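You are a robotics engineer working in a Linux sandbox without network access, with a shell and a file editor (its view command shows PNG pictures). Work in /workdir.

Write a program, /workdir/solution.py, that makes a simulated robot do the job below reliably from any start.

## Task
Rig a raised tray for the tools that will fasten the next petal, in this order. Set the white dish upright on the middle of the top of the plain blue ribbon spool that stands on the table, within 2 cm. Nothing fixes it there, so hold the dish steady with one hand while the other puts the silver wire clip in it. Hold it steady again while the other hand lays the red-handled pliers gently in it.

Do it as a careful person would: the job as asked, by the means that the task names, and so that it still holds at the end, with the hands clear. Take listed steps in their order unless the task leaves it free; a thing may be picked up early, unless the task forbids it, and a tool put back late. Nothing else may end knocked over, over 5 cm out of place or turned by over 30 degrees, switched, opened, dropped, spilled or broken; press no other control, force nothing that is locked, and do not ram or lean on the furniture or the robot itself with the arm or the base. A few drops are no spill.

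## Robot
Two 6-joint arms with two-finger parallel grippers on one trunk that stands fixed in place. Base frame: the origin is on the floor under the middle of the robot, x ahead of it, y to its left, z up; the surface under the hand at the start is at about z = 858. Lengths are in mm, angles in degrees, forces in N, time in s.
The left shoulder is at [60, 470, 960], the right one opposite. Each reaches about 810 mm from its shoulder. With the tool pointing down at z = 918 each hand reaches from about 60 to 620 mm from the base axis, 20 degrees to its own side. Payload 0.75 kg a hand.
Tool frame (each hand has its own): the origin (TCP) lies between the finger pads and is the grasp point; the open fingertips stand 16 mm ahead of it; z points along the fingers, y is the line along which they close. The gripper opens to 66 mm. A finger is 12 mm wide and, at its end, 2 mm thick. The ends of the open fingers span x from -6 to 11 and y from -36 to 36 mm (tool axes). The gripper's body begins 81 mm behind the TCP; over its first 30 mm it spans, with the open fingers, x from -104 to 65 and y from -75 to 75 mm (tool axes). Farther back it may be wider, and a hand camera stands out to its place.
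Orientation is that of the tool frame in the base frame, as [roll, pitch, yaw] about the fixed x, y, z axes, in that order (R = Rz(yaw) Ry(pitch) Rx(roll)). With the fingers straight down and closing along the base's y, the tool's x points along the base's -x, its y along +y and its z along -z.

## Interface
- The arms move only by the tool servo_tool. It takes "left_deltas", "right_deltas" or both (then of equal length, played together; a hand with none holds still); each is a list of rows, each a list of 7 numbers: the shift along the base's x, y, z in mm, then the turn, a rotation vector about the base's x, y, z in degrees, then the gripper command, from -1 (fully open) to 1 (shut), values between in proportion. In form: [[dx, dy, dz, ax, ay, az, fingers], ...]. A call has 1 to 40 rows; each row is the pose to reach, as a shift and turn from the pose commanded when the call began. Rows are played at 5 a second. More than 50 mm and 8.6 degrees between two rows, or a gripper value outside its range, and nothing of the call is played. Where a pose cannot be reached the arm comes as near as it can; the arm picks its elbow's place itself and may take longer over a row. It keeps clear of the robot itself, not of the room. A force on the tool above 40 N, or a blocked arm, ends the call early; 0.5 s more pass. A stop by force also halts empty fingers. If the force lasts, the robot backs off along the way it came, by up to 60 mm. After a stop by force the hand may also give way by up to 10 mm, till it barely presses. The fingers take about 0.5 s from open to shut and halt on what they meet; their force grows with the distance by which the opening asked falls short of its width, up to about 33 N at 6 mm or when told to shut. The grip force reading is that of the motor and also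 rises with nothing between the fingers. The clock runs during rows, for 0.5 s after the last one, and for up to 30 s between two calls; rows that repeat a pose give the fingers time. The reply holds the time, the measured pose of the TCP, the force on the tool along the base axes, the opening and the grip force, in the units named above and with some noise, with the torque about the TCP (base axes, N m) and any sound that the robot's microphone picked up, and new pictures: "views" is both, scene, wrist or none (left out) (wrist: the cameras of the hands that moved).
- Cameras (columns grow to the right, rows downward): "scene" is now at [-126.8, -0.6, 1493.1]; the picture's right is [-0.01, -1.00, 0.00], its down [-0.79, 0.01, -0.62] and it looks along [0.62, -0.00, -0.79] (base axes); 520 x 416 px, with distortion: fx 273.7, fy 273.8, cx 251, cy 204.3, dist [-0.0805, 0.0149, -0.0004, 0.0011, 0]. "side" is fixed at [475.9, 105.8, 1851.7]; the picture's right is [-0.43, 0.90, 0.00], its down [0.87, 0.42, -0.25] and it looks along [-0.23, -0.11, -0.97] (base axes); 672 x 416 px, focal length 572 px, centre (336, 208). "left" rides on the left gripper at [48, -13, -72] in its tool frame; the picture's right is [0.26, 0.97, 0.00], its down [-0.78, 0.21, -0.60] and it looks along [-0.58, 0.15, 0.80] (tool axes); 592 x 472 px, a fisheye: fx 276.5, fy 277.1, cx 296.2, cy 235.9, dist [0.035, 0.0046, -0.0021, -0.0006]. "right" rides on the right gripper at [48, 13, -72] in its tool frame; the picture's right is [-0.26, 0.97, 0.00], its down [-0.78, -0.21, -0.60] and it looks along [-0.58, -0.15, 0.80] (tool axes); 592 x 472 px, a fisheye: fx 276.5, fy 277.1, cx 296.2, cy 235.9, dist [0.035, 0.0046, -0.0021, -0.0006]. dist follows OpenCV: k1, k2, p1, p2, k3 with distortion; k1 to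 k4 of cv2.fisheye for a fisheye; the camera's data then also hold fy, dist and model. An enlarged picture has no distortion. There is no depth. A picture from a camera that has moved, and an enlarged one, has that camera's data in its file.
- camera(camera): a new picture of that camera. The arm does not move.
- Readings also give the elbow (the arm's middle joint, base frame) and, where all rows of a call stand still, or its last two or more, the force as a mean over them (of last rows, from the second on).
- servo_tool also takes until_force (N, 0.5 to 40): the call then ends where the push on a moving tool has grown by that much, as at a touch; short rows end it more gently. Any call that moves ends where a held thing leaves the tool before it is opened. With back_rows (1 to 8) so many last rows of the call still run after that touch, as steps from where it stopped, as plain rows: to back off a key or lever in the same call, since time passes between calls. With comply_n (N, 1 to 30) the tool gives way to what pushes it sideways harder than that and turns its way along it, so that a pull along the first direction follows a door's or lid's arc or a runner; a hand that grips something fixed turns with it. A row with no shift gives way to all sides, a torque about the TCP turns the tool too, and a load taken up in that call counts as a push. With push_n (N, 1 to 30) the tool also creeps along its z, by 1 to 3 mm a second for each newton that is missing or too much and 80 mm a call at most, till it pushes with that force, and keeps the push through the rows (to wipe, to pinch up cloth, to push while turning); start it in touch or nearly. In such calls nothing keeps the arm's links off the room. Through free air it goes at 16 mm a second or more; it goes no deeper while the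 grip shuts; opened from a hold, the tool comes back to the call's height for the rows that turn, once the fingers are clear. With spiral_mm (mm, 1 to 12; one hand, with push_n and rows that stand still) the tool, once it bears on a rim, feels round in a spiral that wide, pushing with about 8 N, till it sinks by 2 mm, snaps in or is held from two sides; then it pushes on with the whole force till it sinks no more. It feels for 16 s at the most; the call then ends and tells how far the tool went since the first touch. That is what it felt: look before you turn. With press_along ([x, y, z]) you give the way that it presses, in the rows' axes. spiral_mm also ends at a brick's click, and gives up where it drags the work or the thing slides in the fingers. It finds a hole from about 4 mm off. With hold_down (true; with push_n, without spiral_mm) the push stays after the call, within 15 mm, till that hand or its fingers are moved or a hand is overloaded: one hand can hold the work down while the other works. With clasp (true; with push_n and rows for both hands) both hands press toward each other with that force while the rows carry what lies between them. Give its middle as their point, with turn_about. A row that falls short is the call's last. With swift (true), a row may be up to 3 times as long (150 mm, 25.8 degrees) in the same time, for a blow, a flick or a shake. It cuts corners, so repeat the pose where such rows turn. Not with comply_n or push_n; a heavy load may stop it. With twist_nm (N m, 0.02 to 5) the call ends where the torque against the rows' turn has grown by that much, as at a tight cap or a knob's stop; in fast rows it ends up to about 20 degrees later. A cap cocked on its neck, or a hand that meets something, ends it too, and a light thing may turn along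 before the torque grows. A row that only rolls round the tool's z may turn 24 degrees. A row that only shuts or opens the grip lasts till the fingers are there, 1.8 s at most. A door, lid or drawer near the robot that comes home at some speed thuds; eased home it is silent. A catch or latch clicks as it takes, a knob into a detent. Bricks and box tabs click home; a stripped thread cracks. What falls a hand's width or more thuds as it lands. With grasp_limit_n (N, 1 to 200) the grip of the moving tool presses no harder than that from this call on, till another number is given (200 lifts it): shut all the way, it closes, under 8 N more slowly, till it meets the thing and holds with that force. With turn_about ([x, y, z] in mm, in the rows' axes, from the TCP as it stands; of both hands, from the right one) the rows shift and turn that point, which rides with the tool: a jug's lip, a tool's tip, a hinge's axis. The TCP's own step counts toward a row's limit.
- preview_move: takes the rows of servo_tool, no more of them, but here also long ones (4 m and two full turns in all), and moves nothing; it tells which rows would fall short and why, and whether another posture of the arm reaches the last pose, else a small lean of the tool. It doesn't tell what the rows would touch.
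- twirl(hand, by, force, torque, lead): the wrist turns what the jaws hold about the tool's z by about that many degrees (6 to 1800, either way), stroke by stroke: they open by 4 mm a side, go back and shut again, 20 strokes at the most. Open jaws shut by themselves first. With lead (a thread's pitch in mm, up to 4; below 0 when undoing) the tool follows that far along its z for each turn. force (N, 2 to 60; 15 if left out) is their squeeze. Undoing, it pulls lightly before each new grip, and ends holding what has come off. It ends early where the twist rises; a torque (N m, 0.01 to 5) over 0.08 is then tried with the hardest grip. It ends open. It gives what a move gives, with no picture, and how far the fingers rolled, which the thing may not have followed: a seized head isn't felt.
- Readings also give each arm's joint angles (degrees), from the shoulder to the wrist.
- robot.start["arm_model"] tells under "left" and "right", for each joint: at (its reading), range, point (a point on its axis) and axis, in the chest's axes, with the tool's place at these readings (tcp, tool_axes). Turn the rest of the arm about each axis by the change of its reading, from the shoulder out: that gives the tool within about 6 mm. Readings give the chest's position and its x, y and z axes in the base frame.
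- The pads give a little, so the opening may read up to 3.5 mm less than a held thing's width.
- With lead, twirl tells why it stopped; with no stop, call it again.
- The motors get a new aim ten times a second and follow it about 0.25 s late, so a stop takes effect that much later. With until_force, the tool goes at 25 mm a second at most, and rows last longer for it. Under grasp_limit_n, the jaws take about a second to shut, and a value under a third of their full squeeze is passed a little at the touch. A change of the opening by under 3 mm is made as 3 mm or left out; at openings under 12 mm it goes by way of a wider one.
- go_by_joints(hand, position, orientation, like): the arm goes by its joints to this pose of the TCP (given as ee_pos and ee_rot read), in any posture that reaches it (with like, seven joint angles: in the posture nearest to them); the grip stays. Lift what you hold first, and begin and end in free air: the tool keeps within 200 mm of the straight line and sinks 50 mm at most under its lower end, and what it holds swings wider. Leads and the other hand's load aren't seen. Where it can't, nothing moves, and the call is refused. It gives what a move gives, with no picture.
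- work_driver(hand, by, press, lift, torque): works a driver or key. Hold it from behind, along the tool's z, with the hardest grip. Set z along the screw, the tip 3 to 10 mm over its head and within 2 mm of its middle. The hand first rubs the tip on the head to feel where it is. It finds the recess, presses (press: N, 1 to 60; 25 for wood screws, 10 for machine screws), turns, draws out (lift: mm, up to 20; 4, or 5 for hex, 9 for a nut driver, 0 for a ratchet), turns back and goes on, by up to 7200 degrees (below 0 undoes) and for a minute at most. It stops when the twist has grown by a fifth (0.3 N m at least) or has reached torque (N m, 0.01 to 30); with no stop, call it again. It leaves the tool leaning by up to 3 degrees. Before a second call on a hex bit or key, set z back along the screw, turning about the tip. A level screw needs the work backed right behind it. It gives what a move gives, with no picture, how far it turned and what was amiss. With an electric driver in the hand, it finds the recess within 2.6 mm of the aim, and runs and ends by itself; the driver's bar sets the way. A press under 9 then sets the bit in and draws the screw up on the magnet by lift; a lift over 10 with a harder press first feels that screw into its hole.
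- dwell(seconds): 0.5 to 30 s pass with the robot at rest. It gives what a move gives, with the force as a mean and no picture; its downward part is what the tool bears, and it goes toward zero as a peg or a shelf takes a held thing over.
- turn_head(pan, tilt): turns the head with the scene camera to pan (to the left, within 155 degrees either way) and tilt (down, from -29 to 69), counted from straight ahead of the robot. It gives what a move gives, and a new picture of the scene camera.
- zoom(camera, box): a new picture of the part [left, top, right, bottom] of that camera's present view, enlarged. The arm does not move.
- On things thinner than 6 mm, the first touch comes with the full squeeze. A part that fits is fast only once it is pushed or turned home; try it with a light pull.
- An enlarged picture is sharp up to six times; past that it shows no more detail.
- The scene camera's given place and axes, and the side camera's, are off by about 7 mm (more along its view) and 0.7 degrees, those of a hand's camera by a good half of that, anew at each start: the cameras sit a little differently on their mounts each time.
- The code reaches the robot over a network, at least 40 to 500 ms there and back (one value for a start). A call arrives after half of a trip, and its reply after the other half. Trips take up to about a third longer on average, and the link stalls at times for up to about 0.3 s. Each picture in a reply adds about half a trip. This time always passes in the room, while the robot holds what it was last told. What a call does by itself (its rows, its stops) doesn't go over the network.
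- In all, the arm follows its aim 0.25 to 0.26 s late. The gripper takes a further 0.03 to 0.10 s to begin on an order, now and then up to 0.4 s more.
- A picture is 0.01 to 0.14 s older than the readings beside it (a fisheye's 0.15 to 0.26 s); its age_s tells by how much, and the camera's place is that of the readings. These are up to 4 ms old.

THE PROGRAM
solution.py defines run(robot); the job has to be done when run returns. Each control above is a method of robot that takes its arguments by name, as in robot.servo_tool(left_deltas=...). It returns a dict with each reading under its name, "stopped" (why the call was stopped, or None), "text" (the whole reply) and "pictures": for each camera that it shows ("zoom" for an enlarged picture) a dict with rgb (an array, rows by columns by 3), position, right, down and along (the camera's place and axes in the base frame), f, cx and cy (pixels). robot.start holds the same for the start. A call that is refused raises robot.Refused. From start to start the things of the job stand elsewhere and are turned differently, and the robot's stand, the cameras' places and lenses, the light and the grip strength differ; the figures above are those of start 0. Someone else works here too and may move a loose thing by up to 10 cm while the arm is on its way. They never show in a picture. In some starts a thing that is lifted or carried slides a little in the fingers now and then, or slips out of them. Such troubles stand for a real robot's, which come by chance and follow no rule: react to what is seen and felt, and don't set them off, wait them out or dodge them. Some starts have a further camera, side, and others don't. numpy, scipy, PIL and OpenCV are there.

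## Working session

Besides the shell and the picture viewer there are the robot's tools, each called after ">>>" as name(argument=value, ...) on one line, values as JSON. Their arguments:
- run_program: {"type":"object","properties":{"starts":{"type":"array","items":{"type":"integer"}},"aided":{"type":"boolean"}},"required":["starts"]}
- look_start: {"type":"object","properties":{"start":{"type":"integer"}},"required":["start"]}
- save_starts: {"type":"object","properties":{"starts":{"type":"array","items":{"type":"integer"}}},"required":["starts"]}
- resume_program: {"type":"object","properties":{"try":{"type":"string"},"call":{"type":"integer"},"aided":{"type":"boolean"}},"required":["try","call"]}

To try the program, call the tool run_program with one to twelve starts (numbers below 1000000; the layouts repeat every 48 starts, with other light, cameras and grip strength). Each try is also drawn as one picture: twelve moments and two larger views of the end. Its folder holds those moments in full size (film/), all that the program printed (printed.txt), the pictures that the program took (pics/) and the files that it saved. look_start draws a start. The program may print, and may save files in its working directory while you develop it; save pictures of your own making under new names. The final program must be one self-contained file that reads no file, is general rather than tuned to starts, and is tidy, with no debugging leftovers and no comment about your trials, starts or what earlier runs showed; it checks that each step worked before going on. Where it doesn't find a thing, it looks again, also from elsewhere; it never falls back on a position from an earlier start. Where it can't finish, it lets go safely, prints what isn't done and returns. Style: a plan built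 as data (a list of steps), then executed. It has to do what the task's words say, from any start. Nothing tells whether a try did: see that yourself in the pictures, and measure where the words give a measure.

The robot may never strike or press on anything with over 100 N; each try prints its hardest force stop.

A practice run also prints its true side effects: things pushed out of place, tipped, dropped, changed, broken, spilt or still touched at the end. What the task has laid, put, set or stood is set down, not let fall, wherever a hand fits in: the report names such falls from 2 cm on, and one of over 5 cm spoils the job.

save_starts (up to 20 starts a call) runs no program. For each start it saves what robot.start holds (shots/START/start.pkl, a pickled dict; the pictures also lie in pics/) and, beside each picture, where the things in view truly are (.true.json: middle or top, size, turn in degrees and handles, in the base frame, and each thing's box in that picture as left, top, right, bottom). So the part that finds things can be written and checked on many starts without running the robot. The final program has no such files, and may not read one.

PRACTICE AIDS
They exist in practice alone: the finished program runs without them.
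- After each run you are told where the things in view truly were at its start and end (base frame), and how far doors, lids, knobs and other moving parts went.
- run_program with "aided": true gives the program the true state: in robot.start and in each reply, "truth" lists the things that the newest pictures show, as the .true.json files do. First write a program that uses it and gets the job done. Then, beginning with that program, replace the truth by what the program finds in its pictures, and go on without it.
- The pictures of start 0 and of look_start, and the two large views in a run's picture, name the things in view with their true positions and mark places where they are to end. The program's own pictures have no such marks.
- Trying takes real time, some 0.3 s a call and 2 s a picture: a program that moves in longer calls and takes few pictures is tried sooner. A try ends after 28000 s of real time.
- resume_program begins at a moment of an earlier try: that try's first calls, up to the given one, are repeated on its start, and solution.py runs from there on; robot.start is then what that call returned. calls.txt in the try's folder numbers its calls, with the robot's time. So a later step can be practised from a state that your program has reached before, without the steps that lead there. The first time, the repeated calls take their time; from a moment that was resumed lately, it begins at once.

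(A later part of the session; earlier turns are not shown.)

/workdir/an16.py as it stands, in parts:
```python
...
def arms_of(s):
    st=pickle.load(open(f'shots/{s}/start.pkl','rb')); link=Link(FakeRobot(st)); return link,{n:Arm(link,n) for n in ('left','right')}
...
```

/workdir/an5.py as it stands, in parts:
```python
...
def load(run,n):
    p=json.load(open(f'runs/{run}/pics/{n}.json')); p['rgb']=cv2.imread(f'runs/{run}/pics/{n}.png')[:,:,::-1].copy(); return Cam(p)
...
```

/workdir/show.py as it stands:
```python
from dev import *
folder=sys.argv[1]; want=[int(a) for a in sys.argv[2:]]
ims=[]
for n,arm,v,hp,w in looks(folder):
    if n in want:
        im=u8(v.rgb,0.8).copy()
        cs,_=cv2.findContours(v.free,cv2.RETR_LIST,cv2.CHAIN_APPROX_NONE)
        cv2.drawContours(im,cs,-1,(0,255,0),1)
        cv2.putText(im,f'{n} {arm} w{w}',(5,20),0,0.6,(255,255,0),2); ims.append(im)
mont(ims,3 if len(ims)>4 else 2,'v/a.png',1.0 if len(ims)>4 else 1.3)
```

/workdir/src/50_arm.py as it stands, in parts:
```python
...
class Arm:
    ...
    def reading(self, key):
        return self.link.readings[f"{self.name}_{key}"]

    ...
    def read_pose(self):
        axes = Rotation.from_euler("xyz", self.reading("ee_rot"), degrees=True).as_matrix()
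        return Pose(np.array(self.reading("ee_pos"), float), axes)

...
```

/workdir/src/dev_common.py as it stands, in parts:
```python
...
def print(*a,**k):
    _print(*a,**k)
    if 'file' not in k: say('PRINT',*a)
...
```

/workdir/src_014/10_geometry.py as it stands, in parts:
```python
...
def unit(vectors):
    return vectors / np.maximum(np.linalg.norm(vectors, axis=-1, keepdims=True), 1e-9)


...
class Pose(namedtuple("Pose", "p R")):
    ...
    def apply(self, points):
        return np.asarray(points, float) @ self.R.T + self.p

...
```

View /workdir/runs/016_start43/film.png

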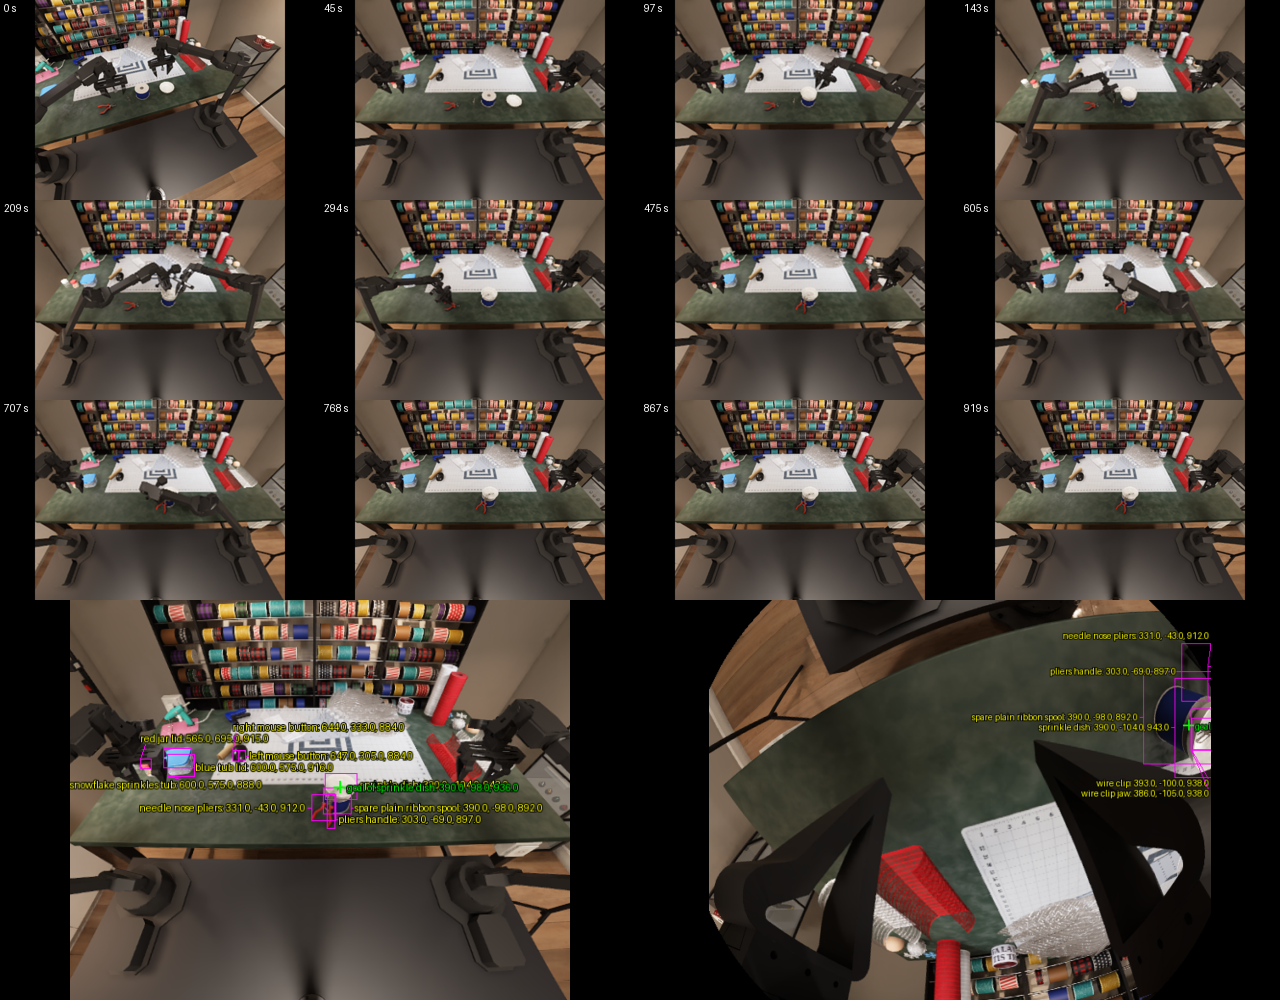

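```bash
cd /workdir && cut -c1-230 runs/016_start21/dev.txt | grep -v outline | grep -v "TRUE \(dish\|clip\)" | sed 's/the force on the tool passed.*measured one//' | awk '($1>=102 && $1<=104) || ($1>=128 && $1<=150) || ($1>=196 && $1<=212)|| ($1>=252 && $1<=257)' | grep -v "match\|PRINT" | head -75; cut -c1-200 runs/016_start34/dev.txt | grep -v outline | grep -v "TRUE \(dish\|pliers\)" | awk '($1>=49 && $1<=68)' 
```

```text
103   255     move left by 401/49 to [ 500.8  111.6 1017.9] err [ 2.1 -1.1 -0.3] 1.8 ease 22 w 65.9
104   255     look left <[ 503.   110.5 1017.5] y-146 t150.8> w 65.9
104   255     follow_dish = <[479.9  66.3 927. ] y0 t0.8> 
104   255     correct left seen-true [ 1.1 -1.7  1. ] tilt 0.8 now [ 7.7 13.5 -1. ] [ 2.3 -1.  -1.1]
104   255 > take_tool pliers
128   315     move right by 3/0 to [465.   17.5 956.3] err [-0.1 -0.  -1. ] 0.3 ease 29 w 30.6
129   316       TRUE pliers (389.0, 210.0, 899.0) -6.0 1
130   319     shut right 2.7 moved [0.2 0.5 0.5] force [3.1, 4.0, 1.5]
130   319 > lay_tool pliers
131   323       TRUE pliers (390.0, 208.0, 1017.0) -6.0 1
131   323     move left by 117/0 to [ 383.1  187.1 1022.4] err [ 1.  -3.3 -0.2] 0.1 ease 76 w 15.6
132   332       TRUE pliers (280.0, 334.0, 1028.0) 76.0 36
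133   338       TRUE pliers (240.0, 394.0, 1065.0) 134.0 33
133   338     move left by 279/145 to [ 270.  430. 1088.] err [ 0.1 -0.   1.5] 1.9 ease 50 w 15.6
134   347       TRUE pliers (489.0, 55.0, 1035.0) -179.0 20
135   349       TRUE pliers (499.0, 43.0, 1035.0) -178.0 20
135   349     move left by 410/49 to [ 508.   100.2 1036.8] err [ 4.8 -1.1  3.9] 2.3 ease 10 w 15.6
136   351 STOPPED stopped in row 7 (left hand):  [[-3.1, 1.4, -2.0], [0.1, 1.7, 0.2]]
136   351       TRUE pliers (494.0, 46.0, 997.0) -178.0 17
136   351 > let_go_safely
136   351 > put_down left <[381.4 190.7 869.2] y36 t144.8>
137   353 STOPPED stopped in row 5 (left hand):  [[-5.8, 2.3, -0.9], [-0.1, 1.0, 0.3]]
137   353       TRUE pliers (496.0, 45.0, 1015.0) -178.0 19
140   360       TRUE pliers (496.0, 45.0, 1014.0) -178.0 19
140   360     move right by 46/1 to [ 461.9    7.8 1003.1] err [ 1.7  1.2 -2.9] 0.4 ease 22 w 18.4
140   360 > survey
141   362 STOPPED stopped in row 5 (left hand):  [[-27.8, 16.0, -9.2], [5.7, 6.5, 2.4]]
141   362       TRUE pliers (492.0, 49.0, 1002.0) -179.0 18
141   362 > let_go_safely
141   362 > put_down left <[381.4 190.7 869.2] y36 t144.8>
142   364       TRUE pliers (494.0, 47.0, 1023.0) -178.0 22
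142   364     move left by 31/5 to [ 506.9  104.7 1037.6] err [  1.4  -2.4 -10.9] 1.5 ease 16 w 15.6
143   372       TRUE pliers (249.0, 377.0, 1066.0) 137.0 34
144   375       TRUE pliers (239.0, 393.0, 1070.0) 134.0 35
144   375     move left by 410/50 to [ 270.  430. 1088.] err [-2.4  0.8  6.5] 2.7 ease 50 w 15.6
145   383       TRUE pliers (319.0, 293.0, 1012.0) 43.0 30
146   390       TRUE pliers (385.0, 214.0, 1013.0) -4.0 3
146   390     move left by 275/144 to [ 381.4  190.7 1022. ] err [-0.7 -1.6 -1.7] 1.7 ease 76 w 15.6
147   393       TRUE pliers (385.0, 216.0, 890.0) -5.0 4
147   393     move left by 123/2 to [381.4 190.7 897.2] err [-1.7  2.7  1.4] 0.1 ease 93 w 15.6
148   396       TRUE pliers (386.0, 213.0, 873.0) -5.0 4
148   396     move left by 18/0 to [381.4 190.7 881.2] err [-0.5  0.5  0.2] 0.1 ease 89 w 15.6
149   398       TRUE pliers (386.0, 213.0, 866.0) -5.0 3
150   400       TRUE pliers (387.0, 213.0, 865.0) -5.0 3
150   400     feel left lim 30.0 drift [ 0.8 -0.2] 0.0/5 8.0/7 8.4/8
150   400     -> True
196   521       TRUE pliers (280.0, 335.0, 1029.0) 77.0 39
197   528       TRUE pliers (242.0, 394.0, 1064.0) 134.0 35
197   528     move left by 274/145 to [ 270.  430. 1088.] err [0.1 0.8 1.2] 2.2 ease 50 w 15.6
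198   537       TRUE pliers (490.0, 57.0, 1034.0) -178.0 20
199   539       TRUE pliers (503.0, 43.0, 1034.0) -176.0 20
199   539     move left by 413/50 to [ 509.9   99.1 1036.5] err [ 4.7 -0.7  3.4] 2.1 ease 9 w 15.6
200   541       TRUE pliers (496.0, 43.0, 997.0) -177.0 16
200   541     move left by 33/4 to [ 509.9   99.1 1007. ] err [-0.2 -0.1 -3.1] 0.5 ease 5 w 15.6
201   541     look left <[ 509.7   99.  1003.9] y-147 t146.4> w 15.6
201   541     fit_pliers = (<[479.3  65.  989.9] y-165 t21.3>, 0.96) 
201   541     follow_dish = <[480.4  63.8 926.5] y0 t2.3> 
201   541     correct left seen-true [-0.5 -3.3  0.5] tilt 0.0 now [ 8.4 16.8 -1.6] [ 2.3 -0.8 -1.1]
202   543 STOPPED stopped in row 4 (left hand):  [[-24.5, 13.9, -9.5], [12.5, 13.2, 6.2]]
202   543       TRUE pliers (496.0, 42.0, 991.0) -178.0 16
202   543 > let_go_safely
203   545 STOPPED stopped in row 7 (left hand):  [[-21.0, 12.4, -8.8], [7.5, 9.5, 3.9]]
203   545       TRUE pliers (495.0, 40.0, 989.0) -179.0 18
205   548       TRUE pliers (496.0, 40.0, 990.0) -179.0 18
206   552     move right by 47/1 to [ 464.     7.  1003.1] err [ 0.5 -0.1 -6.8] 0.9 ease 21 w 18.6
206   552 > survey
207   559     move right by 487/30 to [ 270. -430. 1088.] err [-0.9  0.   2.5] 2.1 ease 50 w 18.6
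208   560 STOPPED stopped in row 4 (left hand):  [[-24.5, 15.1, -7.3], [0.8, -0.2, -1.9]]
208   560       TRUE pliers (493.0, 43.0, 982.0) -179.0 17
208   560 > let_go_safely
209   563       TRUE pliers (496.0, 38.0, 997.0) -179.0 20
209   563     move left by 17/3 to [ 509.2   98.8 1005.1] err [ 2.7 -2.1 -4.1] 0.1 ease 11 w 15.6
209   563 > put_down left <[377.6 194.7 869.2] y36 t144.5>
210   564 STOPPED stopped in row 4 (left hand):  [[-28.5, 15.1, -10.0], [-0.8, -0.1, -1.5]]
210   564       TRUE pliers (497.0, 36.0, 1010.0) -178.0 22
 49   108     follow_dish = <[490.4  -7.3 926. ] y-0 t0.5> 
 49   108     follow_spool_under = <[493.7  -5.6 855.7] y-0 t0.3> 
 49   108   spool <[491.3  -5.8 858. ] y0 t0.0> dish <[490.3  -7.3 926. ] y0 t0.0> off 1.7 head [-3.1  0.   3.2]
 49   108 > choose_way clip
 49   108       match (<[432.5 212.5 864.5] y96 t0.0>, 0.68)
 49   108     fit_pliers = (<[431.6 213.  864.5] y96 t0.0>, 0.89) 
 49   108       match (<[402.  -10.  863.5] y-114 t0.0>, 0.35)/0.39 (<[392.  -33.  863.5] y72 t0.0>, 0.23)/-0.08 (<[ 276.  -203.   863.5] y-96 t0.0>, 0.22)/-0.05
 49   108     find_clip = <[402.  -10.  863.5] y-114 t0.0> (2.2s)
 49   108     direct = Move(-7.7 right z=[-0.46, 0.33, -0.83] f1 goal=<[490.3  -7.3 935.5] y-72 t12.0> [132.0, 1.0, 35.0]) 
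 49   108     detour = Move(-6.5 right z=[-0.47, 0.17, -0.87] f1 goal=<[336.   -8.  863.5] y160 t0.0> None) (9.0s)
 49   108 > gauge_at_dish
 51   131     move right by 461/107 to [ 486.4  -30.8 1031.7] err [1.1 1.4 1. ] 1.6 ease 11 w 65.7
 52   131     look right <[ 487.6  -29.4 1032.7] y-73 t151.9> w 65.7
 52   131     follow_dish = <[491.4  -5.2 924.4] y0 t1.3> 
 52   131     correct right seen-true [ 1.   2.1 -1.6] tilt 1.3 now [5.3 7.2 2.6] [-0.6 -0.1  1.8]
 52   131 > take_tool clip
 53   136     move right by 108/44 to [393.8 -13.1 981.4] err [-1.5 -1.3 -1.5] 2.0 ease 54 w 65.7
 54   138     move right by 35/2 to [393.8 -13.1 944.7] err [ 0.  -2.2  1.6] 0.5 ease 43 w 65.7
 55   138     look right <[393.9 -15.3 946.2] y-109 t145.3> w 65.7
 55   138       match (<[399.   -2.  863.5] y-120 t0.0>, 0.44)/0.47 (<[387.  -25.  863.5] y60 t0.0>, 0.25)/-0.07 (<[415.   21.  863.5] y-126 t0.0>, 0.18)/-0.13
 55   138     sight <[399.   -2.  863.5] y-120 t0.0> shift [5.3 7.2 2.6] miss [ -7.9  -8.4 -66.6  -0.3  -0.1  -5.6]
 57   144     move right by 37/6 to [390.6  -4.2 909.7] err [-0.8 -0.2  0.2] 0.3 ease 44 w 39.5
 58   144     look right <[389.8  -4.5 909.8] y-115 t145.7> w 39.5
 58   144       match (<[395.   -8.  863.5] y-114 t0.0>, 0.35)/0.43 (<[403.   15.  863.5] y-108 t0.0>, 0.27)/0.00 (<[384.  -31.  863.5] y66 t0.0>, 0.18)/-0.22
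 58   144     sight <[395.   -8.  863.5] y-114 t0.0> shift [5.3 7.2 2.6] miss [  7.2   0.  -30.2   0.2  -0.1   5.8]
 59   148     move right by 18/6 to [386.8 -11.1 893.5] err [-0.3  0.  -2.6] 0.4 ease 30 w 39.5
 62   155     feel right lim 28.0 drift [1.2 2. ] 0.0/-3 2.1/3 3.6/9 3.6/10
 62   155     -> True
 63   155     look right <[387.8  -9.1 882.5] y-108 t143.6> w 39.1
 63   155       match (<[398.    1.  863.5] y-126 t0.0>, 0.30)/0.04 (<[385.  -22.  863.5] y66 t0.0>, 0.26)/0.13 (<[377.  -46.  863.5] y78 t0.0>, 0.16)/-0.26
 63   155 PRINT Trouble: the right hand does not see the clip at the expected place.
 63   155 > let_go_safely
 66   162     move right by 29/2 to [386.8 -11.1 911.7] err [ 0.5  0.4 -4.9] 0.3 ease 36 w 39.5
 66   162 > survey
 67   169     move right by 472/73 to [ 270. -430. 1088.] err [0.7 2.  0.8] 1.3 ease 50 w 39.5
```

```bash
cd /workdir && cat > an17.py <<'E'
from an16 import *
for f in sorted(glob.glob('runs/01[456]*')):
    s=int(f.split('start')[1]); link,A=arms_of(s); o=''
    C=pickle.load(open(f+'/log.pkl','rb'))['calls']
    for name,a in A.items():
        prev=None; D=[]
        for n,k,r,T in C:
            link.readings.update(r); el=a.reading('joint angles')[3]
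            w=a.read_pose.apply(a.wrist); e=np.array(a.reading('elbow')); u=unit(w-a.shoulder); h=np.linalg.norm(np.cross(e-a.shoulder,u))
            margin=a.upper_arm+a.forearm-3-np.linalg.norm(w-a.shoulder)
            if prev and name+'_deltas' in k and 'push_n' not in k: D.append((n,el-prev[0],el,h,np.dot(a.reading('ft_force'),u),bool(r.get('stopped')),prev[1],prev[2],margin))
            prev=(el,h,margin)
        D=np.array(D,float); b=D[(D[:,1]>1)&(D[:,3]<170)&(D[:,5]==0)]; x=D[(D[:,1]<-1)&(D[:,3]<170)&(D[:,5]==0)]
        bend=D[(D[:,1]>1)&(D[:,5]==0)]
        o+=f' | {name[0]} bend %s ext %s minmargin(bend ok) %.0f'%(np.round(np.percentile(b[:,3]*b[:,4]/1e3,[50,100]),1) if len(b) else '-',np.round(np.percentile(x[:,3]*x[:,4]/1e3,[50,0]),1) if len(x) else '-',bend[:,7].min())
        if D[:,5].any(): o+=' stops at margin/h '+str(D[D[:,5]>0][:,[7,6]].round().tolist())
    print(f[5:],o)
print(a.upper_arm,a.forearm,a.wrist)
E
python3 an17.py; python3 show.py runs/016_start34 55 58 63 86
```

```text
014_start0  | l bend [2.5 2.9] ext [-2.1 -3. ] minmargin(bend ok) 5 | r bend [3.5 3.6] ext [-3.2 -3.4] minmargin(bend ok) 32
014_start22  | l bend [1.3 3.1] ext [-2.9 -3.2] minmargin(bend ok) 13 | r bend [2.4 3.7] ext [-2.7 -3.2] minmargin(bend ok) 13
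015_start15  | l bend [2.5 3.1] ext [-0.9 -2.4] minmargin(bend ok) -3 | r bend [2.4 3.3] ext [-1.7 -3.2] minmargin(bend ok) 20
015_start16  | l bend [2.5 3.2] ext [-1.6 -2.5] minmargin(bend ok) -3 | r bend [3.  3.2] ext [-2. -3.] minmargin(bend ok) 15
015_start23  | l bend [2.4 3.1] ext [-1.7 -2.1] minmargin(bend ok) 2 | r bend [3.4 3.4] ext [-1.8 -3.3] minmargin(bend ok) 55
015_start29  | l bend [2.3 2.9] ext [-0.7 -2.6] minmargin(bend ok) -3 stops at margin/h [[289.0, 259.0]] | r bend [3.1 3.4] ext [-1.9 -3.3] minmargin(bend ok) 1
016_start21  | l bend [2.  3.6] ext [-2.2 -3.5] minmargin(bend ok) -0 stops at margin/h [[-1.0, 25.0], [8.0, 59.0], [9.0, 59.0], [6.0, 52.0], [8.0, 59.0], [9.0, 60.0], [10.0, 62.0], [5.0, 50.0], [10.0, 63.0]] | r bend [1.6 3.2] ext [-2.2 -3. ] minmargin(bend ok) 11
016_start34  | l bend [2.4 3.5] ext [-2.5 -3.2] minmargin(bend ok) 5 | r bend [2.8 3.4] ext [-1.9 -3. ] minmargin(bend ok) 4
016_start4  | l bend [2.8 3.5] ext [-1.4 -2.9] minmargin(bend ok) 1 | r bend [3.3 3.7] ext [-2.8 -3.2] minmargin(bend ok) 28
016_start40  | l bend [0.8 3.1] ext [-2.2 -2.8] minmargin(bend ok) 1 | r bend [1.6 3.8] ext [-1.3 -3.4] minmargin(bend ok) 1
016_start43  | l bend [2.7 3.5] ext [-1.7 -3.1] minmargin(bend ok) 3 | r bend [-1.6  3.8] ext [-1.8 -3.4] minmargin(bend ok) -3
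016_start46  | l bend [2.4 3.3] ext [-2.3 -2.5] minmargin(bend ok) 3 | r bend [2.8 3.4] ext [-2.3 -3.2] minmargin(bend ok) 11
305.8816764698402 300.0247489791467 [  -0.06    0.02 -199.8 ]
```

View /workdir/v/a.png

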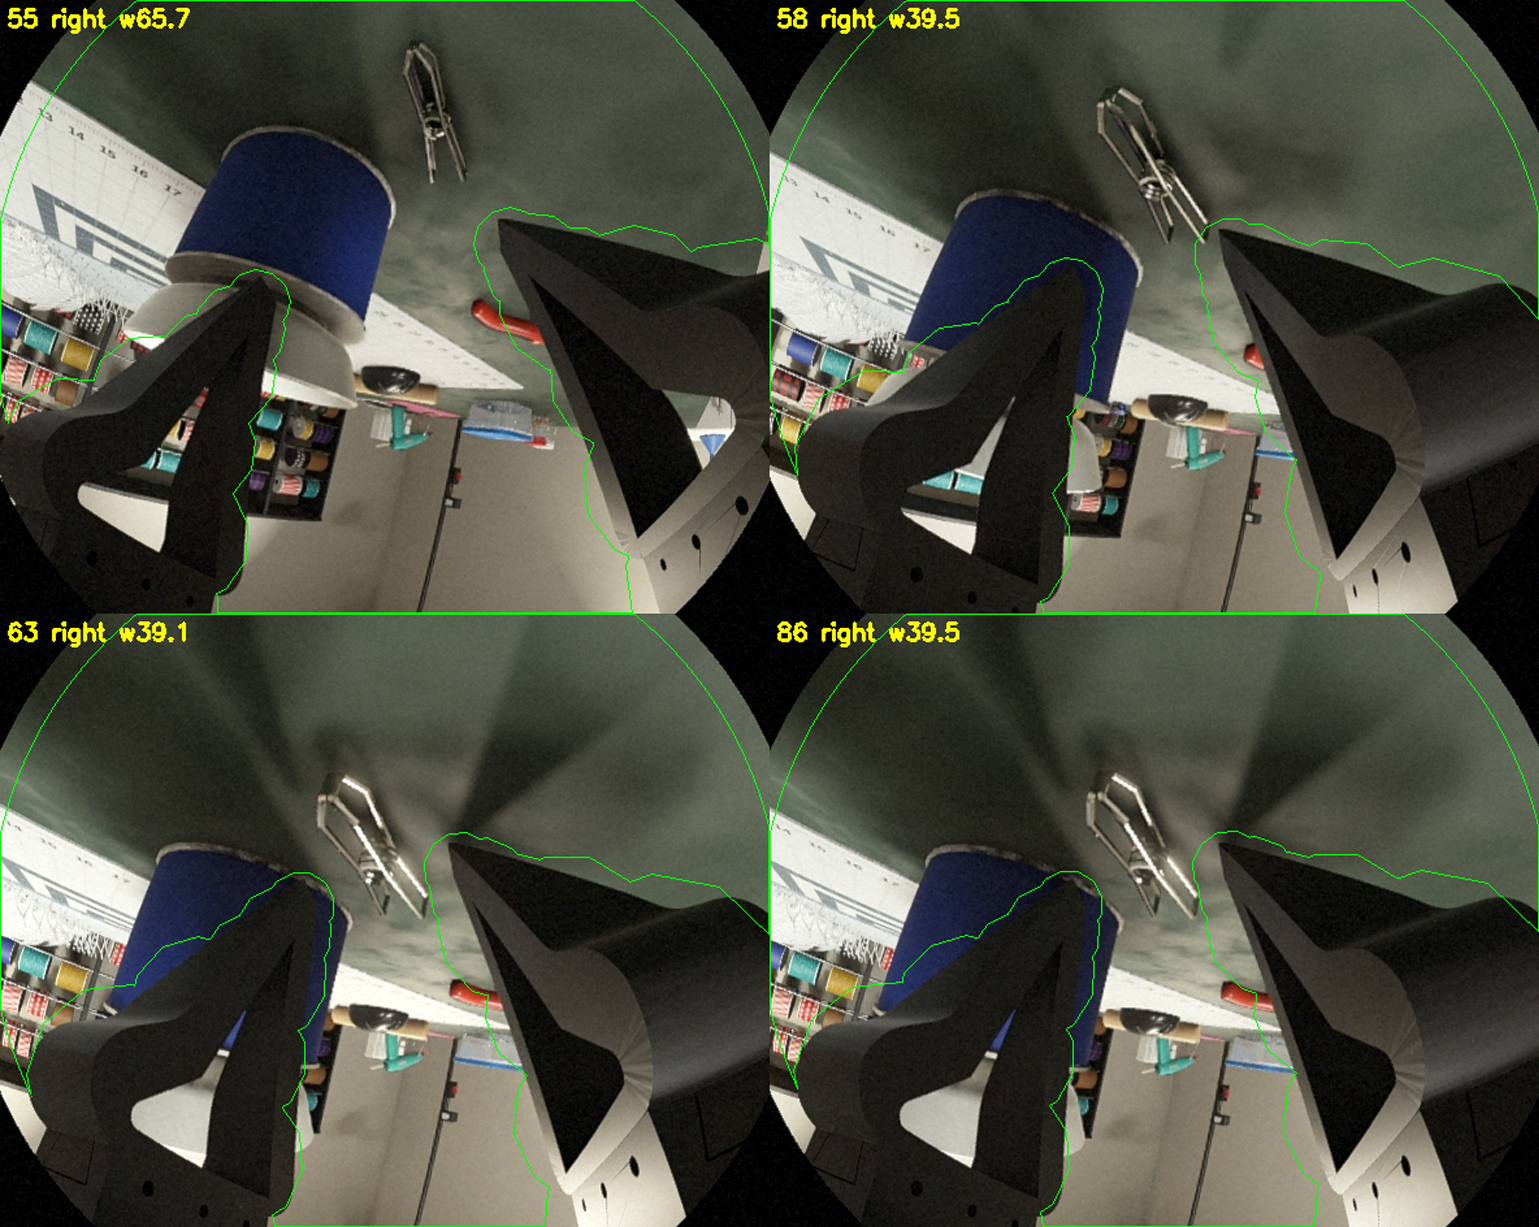

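```bash
cd /workdir && ls && wc -l src/*.py && cat src/10_geometry.py src/20_view.py
```

```text
an1.py
an10.py
an11.py
an12.py
an13.py
an14.py
an15.py
an16.py
an17.py
an2.py
an3.py
an4.py
an5.py
an6.py
an7.py
an8.py
an9.py
base.py
build.sh
cal0.pkl
cal2.pkl
cal5.pkl
crop.py
dev.py
dev.txt
ed.py
exp1.py
exp2.py
exp3.py
exp4.py
exp5.py
fing.pkl
mont.py
p0.txt
p1.txt
pics
rep.py
runs
shots
show.py
solution.py
src
src_011
src_013
src_014
start0
summ.py
t1.py
t10.py
t11.py
t12.py
t13.py
t2.py
t3.py
t4.py
t5.py
t6.py
t7.py
t8.py
t9.py
v
  120 src/10_geometry.py
  119 src/20_view.py
  196 src/30_round.py
  128 src/40_tools.py
  306 src/50_arm.py
  229 src/60_plan.py
  205 src/70_room.py
  371 src/80_job.py
  108 src/dev_common.py
 1782 total
from collections import namedtuple
from copy import copy
from functools import partial
from itertools import dropwhile, product

import cv2
import numpy as np
from scipy.ndimage import map_coordinates
from scipy.optimize import least_squares, minimize
from scipy.spatial.distance import cdist
from scipy.spatial.transform import Rotation

# ----------------------------------------------------------------------------
# Sizes (mm) and geometry
# ----------------------------------------------------------------------------
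TABLE = 858.0
WORK_MIDDLE, WORK_HALF = np.array([410.0, 0.0, TABLE]), np.array([200.0, 470.0])
SPOOL_RADIUS, SPOOL_HEIGHT, SPOOL_FLANGE, SPOOL_BORE = 50.0, 68.0, 2.0, 12.8
DISH_RADIUS, DISH_HEIGHT, DISH_FLOOR, BELLY_RADIUS, BELLY_HEIGHT = 55.0, 33.0, 4.0, 51.3, 17.8
FINGERTIP, PAD_MIDDLE, FULL_OPENING = 16.0, 2.5, 66.0

UP = np.array([0.0, 0.0, 1.0])
TOOL_DOWN = np.diag([-1.0, 1.0, -1.0])


class Trouble(Exception):
    """A step did not work out."""


def turn(vector):
    """Rotation matrix of a rotation vector in degrees."""
    return Rotation.from_rotvec(np.radians(vector)).as_matrix()


def turn_vector(matrix):
    return np.degrees(Rotation.from_matrix(matrix).as_rotvec())


def turn_between(a, b):
    """Shortest rotation vector that takes the unit vector a to b."""
    axis = np.cross(a, b)
    size = np.linalg.norm(axis)
    return axis / max(size, 1e-9) * np.degrees(np.arctan2(size, np.dot(a, b)))


def heading(degrees):
    """Level unit vector(s) at the given azimuth(s)."""
    a = np.radians(degrees)
    return np.stack([np.cos(a), np.sin(a), np.zeros_like(a)], -1)


def azimuth(vector):
    return np.degrees(np.arctan2(vector[1], vector[0]))


def wrap(degrees):
    return (degrees + 180.0) % 360.0 - 180.0


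def unit(vectors):
    return vectors / np.maximum(np.linalg.norm(vectors, axis=-1, keepdims=True), 1e-9)


def level_distance(a, b):
    return float(np.hypot(a[0] - b[0], a[1] - b[1]))


class Pose(namedtuple("Pose", "p R")):
    """Position and axes (columns of R) of a frame."""

    def __matmul__(self, other):
        return Pose(self.p + self.R @ other.p, self.R @ other.R)

    def inverse(self):
        return Pose(-self.R.T @ self.p, self.R.T)

    def apply(self, points):
        return np.asarray(points, float) @ self.R.T + self.p

    def shifted(self, shift):
        return Pose(self.p + shift, self.R)

    def backed(self, distance):
        """The frame drawn back along its own z."""
        return self.shifted(-distance * self.R[:, 2])

    def nudged(self, change):
        """The frame after a shift and a turn about its origin, given as six numbers."""
        return Pose(self.p + change[:3], turn(change[3:]) @ self.R)

    def way_to(self, other):
        """The six numbers that nudge this frame onto another."""
        return np.r_[other.p - self.p, turn_vector(other.R @ self.R.T)]

    @property
    def yaw(self):
        return float(azimuth(self.R[:, 0]))

    @property
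    def tilt(self):
        return float(np.degrees(np.arccos(np.clip(self.R[2, 2], -1.0, 1.0))))


def upright(position, yaw=0.0):
    return Pose(np.asarray(position, float), turn(UP * yaw))


def on_table(position, yaw=0.0, height=0.0):
    return upright([position[0], position[1], TABLE + height], yaw)


def turned(vector):
    return Pose(np.zeros(3), turn(vector))


def tool_axes(yaw, lean=0.0, toward=0.0):
    """Fingers down at this yaw, then the wrist leant toward an azimuth."""
    return turn(heading(toward + 90.0) * lean) @ turn(UP * yaw) @ TOOL_DOWN


# ----------------------------------------------------------------------------
# Pictures
# ----------------------------------------------------------------------------
class View:
    """A picture with its camera; `correction` maps the camera's given frame to the room."""

    def __init__(self, picture, correction=None):
        self.rgb = np.asarray(picture["rgb"], np.float32)
        self.free = np.full(self.rgb.shape[:2], 255, np.uint8)
        u, _, vt = np.linalg.svd(np.array([picture[k] for k in ("right", "down", "along")], float).T)
        self.pose = Pose(np.array(picture["position"], float), u @ vt)
        if correction is not None:
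            self.pose = correction @ self.pose
        self.focal = np.array([picture["f"], picture.get("fy", picture["f"])], float)
        self.centre = np.array([picture["cx"], picture["cy"]], float)
        self.model = picture.get("model")
        self.dist = picture.get("dist")

    def project(self, points):
        x, y, z = np.moveaxis((np.asarray(points, float) - self.pose.p) @ self.pose.R, -1, 0)
        k = self.dist
        if self.model == "fisheye":
            r = np.hypot(x, y) + 1e-9
            t = np.minimum(np.arctan2(r, z), 1.6)
            gain = t * np.polyval([k[3], k[2], k[1], k[0], 1.0], t * t) / r
            a, b = x * gain, y * gain
        else:
            z = np.maximum(z, 1.0)
            a, b = x / z, y / z
            if self.model == "radial":
                r2 = np.minimum(a * a + b * b, 4.0)
                gain = np.polyval([k[4], k[1], k[0], 1.0], r2)
                a, b = (a * gain + 2 * k[2] * a * b + k[3] * (r2 + 2 * a * a),
                        b * gain + 2 * k[3] * a * b + k[2] * (r2 + 2 * b * b))
        return np.stack([a, b], -1) * self.focal + self.centre

    def pixel_size(self, points):
        return np.linalg.norm(points - self.pose.p, axis=-1) / self.focal[0]

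    def cover(self, points):
        """Mark the hull of these points as not seen."""
        corners = np.clip(self.project(points), -5e3, 5e3).astype(np.int32)
        cv2.fillConvexPoly(self.free, cv2.convexHull(corners), 0)

    def hide(self, balls):
        """Mark what lies behind these balls (x, y, z, radius) as not seen."""
        for *middle, radius in balls:
            ray = np.array(middle) - self.pose.p
            if ray @ self.pose.R[:, 2] > radius:
                across = turn(turn_between(UP, unit(ray)))
                self.cover(middle + radius * heading(np.arange(0, 360, 30)) @ across.T)

    def without(self, hulls):
        """A copy of the view in which these hulls are not seen."""
        view = copy(self)
        view.free = self.free.copy()
        for points in hulls:
            view.cover(points)
        return view

    def read(self, pixels, image=None):
        """Colours at a grid of pixels, and which of them are seen."""
        pixels = np.ascontiguousarray(pixels, np.float32)
        values = cv2.remap(self.rgb if image is None else image, pixels, None, cv2.INTER_LINEAR,
                           borderMode=cv2.BORDER_REPLICATE)
        return values, cv2.remap(self.free, pixels, None, cv2.INTER_LINEAR) > 250


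class Map:
    """What some views show of a plane (the x-y plane of `frame`), on a grid of `cell` mm."""

    def __init__(self, views, frame, half, cell):
        xs, ys = (np.arange(-h, h + cell, cell) for h in np.broadcast_to(half, 2))
        self.frame, self.cell = frame, cell
        self.points = frame.apply(np.stack(np.meshgrid(xs, ys, [0.0], indexing="ij"), -1)[:, :, 0])
        total = np.zeros(self.points.shape, np.float32)
        weight = np.zeros(total.shape[:2], np.float32)
        for view in views:
            blur = 0.4 * cell / view.pixel_size(frame.p)
            image = cv2.GaussianBlur(view.rgb, (0, 0), blur) if blur > 0.5 else view.rgb
            colours, seen = view.read(view.project(self.points), image)
            share = np.minimum(cv2.distanceTransform(seen.astype(np.uint8), cv2.DIST_L1, 3), 30.0)
            total += colours * share[..., None]
            weight += share
        self.rgb = total / np.maximum(weight, 1e-6)[..., None]
        self.seen = cv2.erode((weight > 0).astype(np.uint8), np.ones((5, 5), np.uint8)) > 0

    def peaks(self, score, count, spacing):
        """Grid indices of the highest well-separated scores."""
        score = score.copy()
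        reach = int(spacing / self.cell)
        for _ in range(count):
            i, j = np.unravel_index(np.argmax(score), score.shape)
            yield i, j
            score[max(i - reach, 0):i + reach + 1, max(j - reach, 0):j + reach + 1] = -np.inf


def most_central(views, point):
    return min(views, key=lambda view: np.linalg.norm(view.project(point) - np.array(view.free.shape[::-1]) / 2))


def onto_level(view, point, height):
    """Where the line of sight to a point passes this height."""
    ray = point - view.pose.p
    return point + ray * (height - point[2]) / ray[2]


def brightness(rgb):
    return np.log(rgb.mean(-1) + 12.0)


def blueness(rgb):
    return np.clip(4.0 * (rgb[..., 2] - rgb[..., :2].max(-1)) / (rgb[..., 2] + 15.0) - 0.6, 0.0, 1.0)


def redness(rgb):
    return np.clip(4.0 * (rgb[..., 0] - rgb[..., 1:].max(-1)) / (rgb[..., 0] + 20.0) - 0.7, 0.0, 1.0)
```

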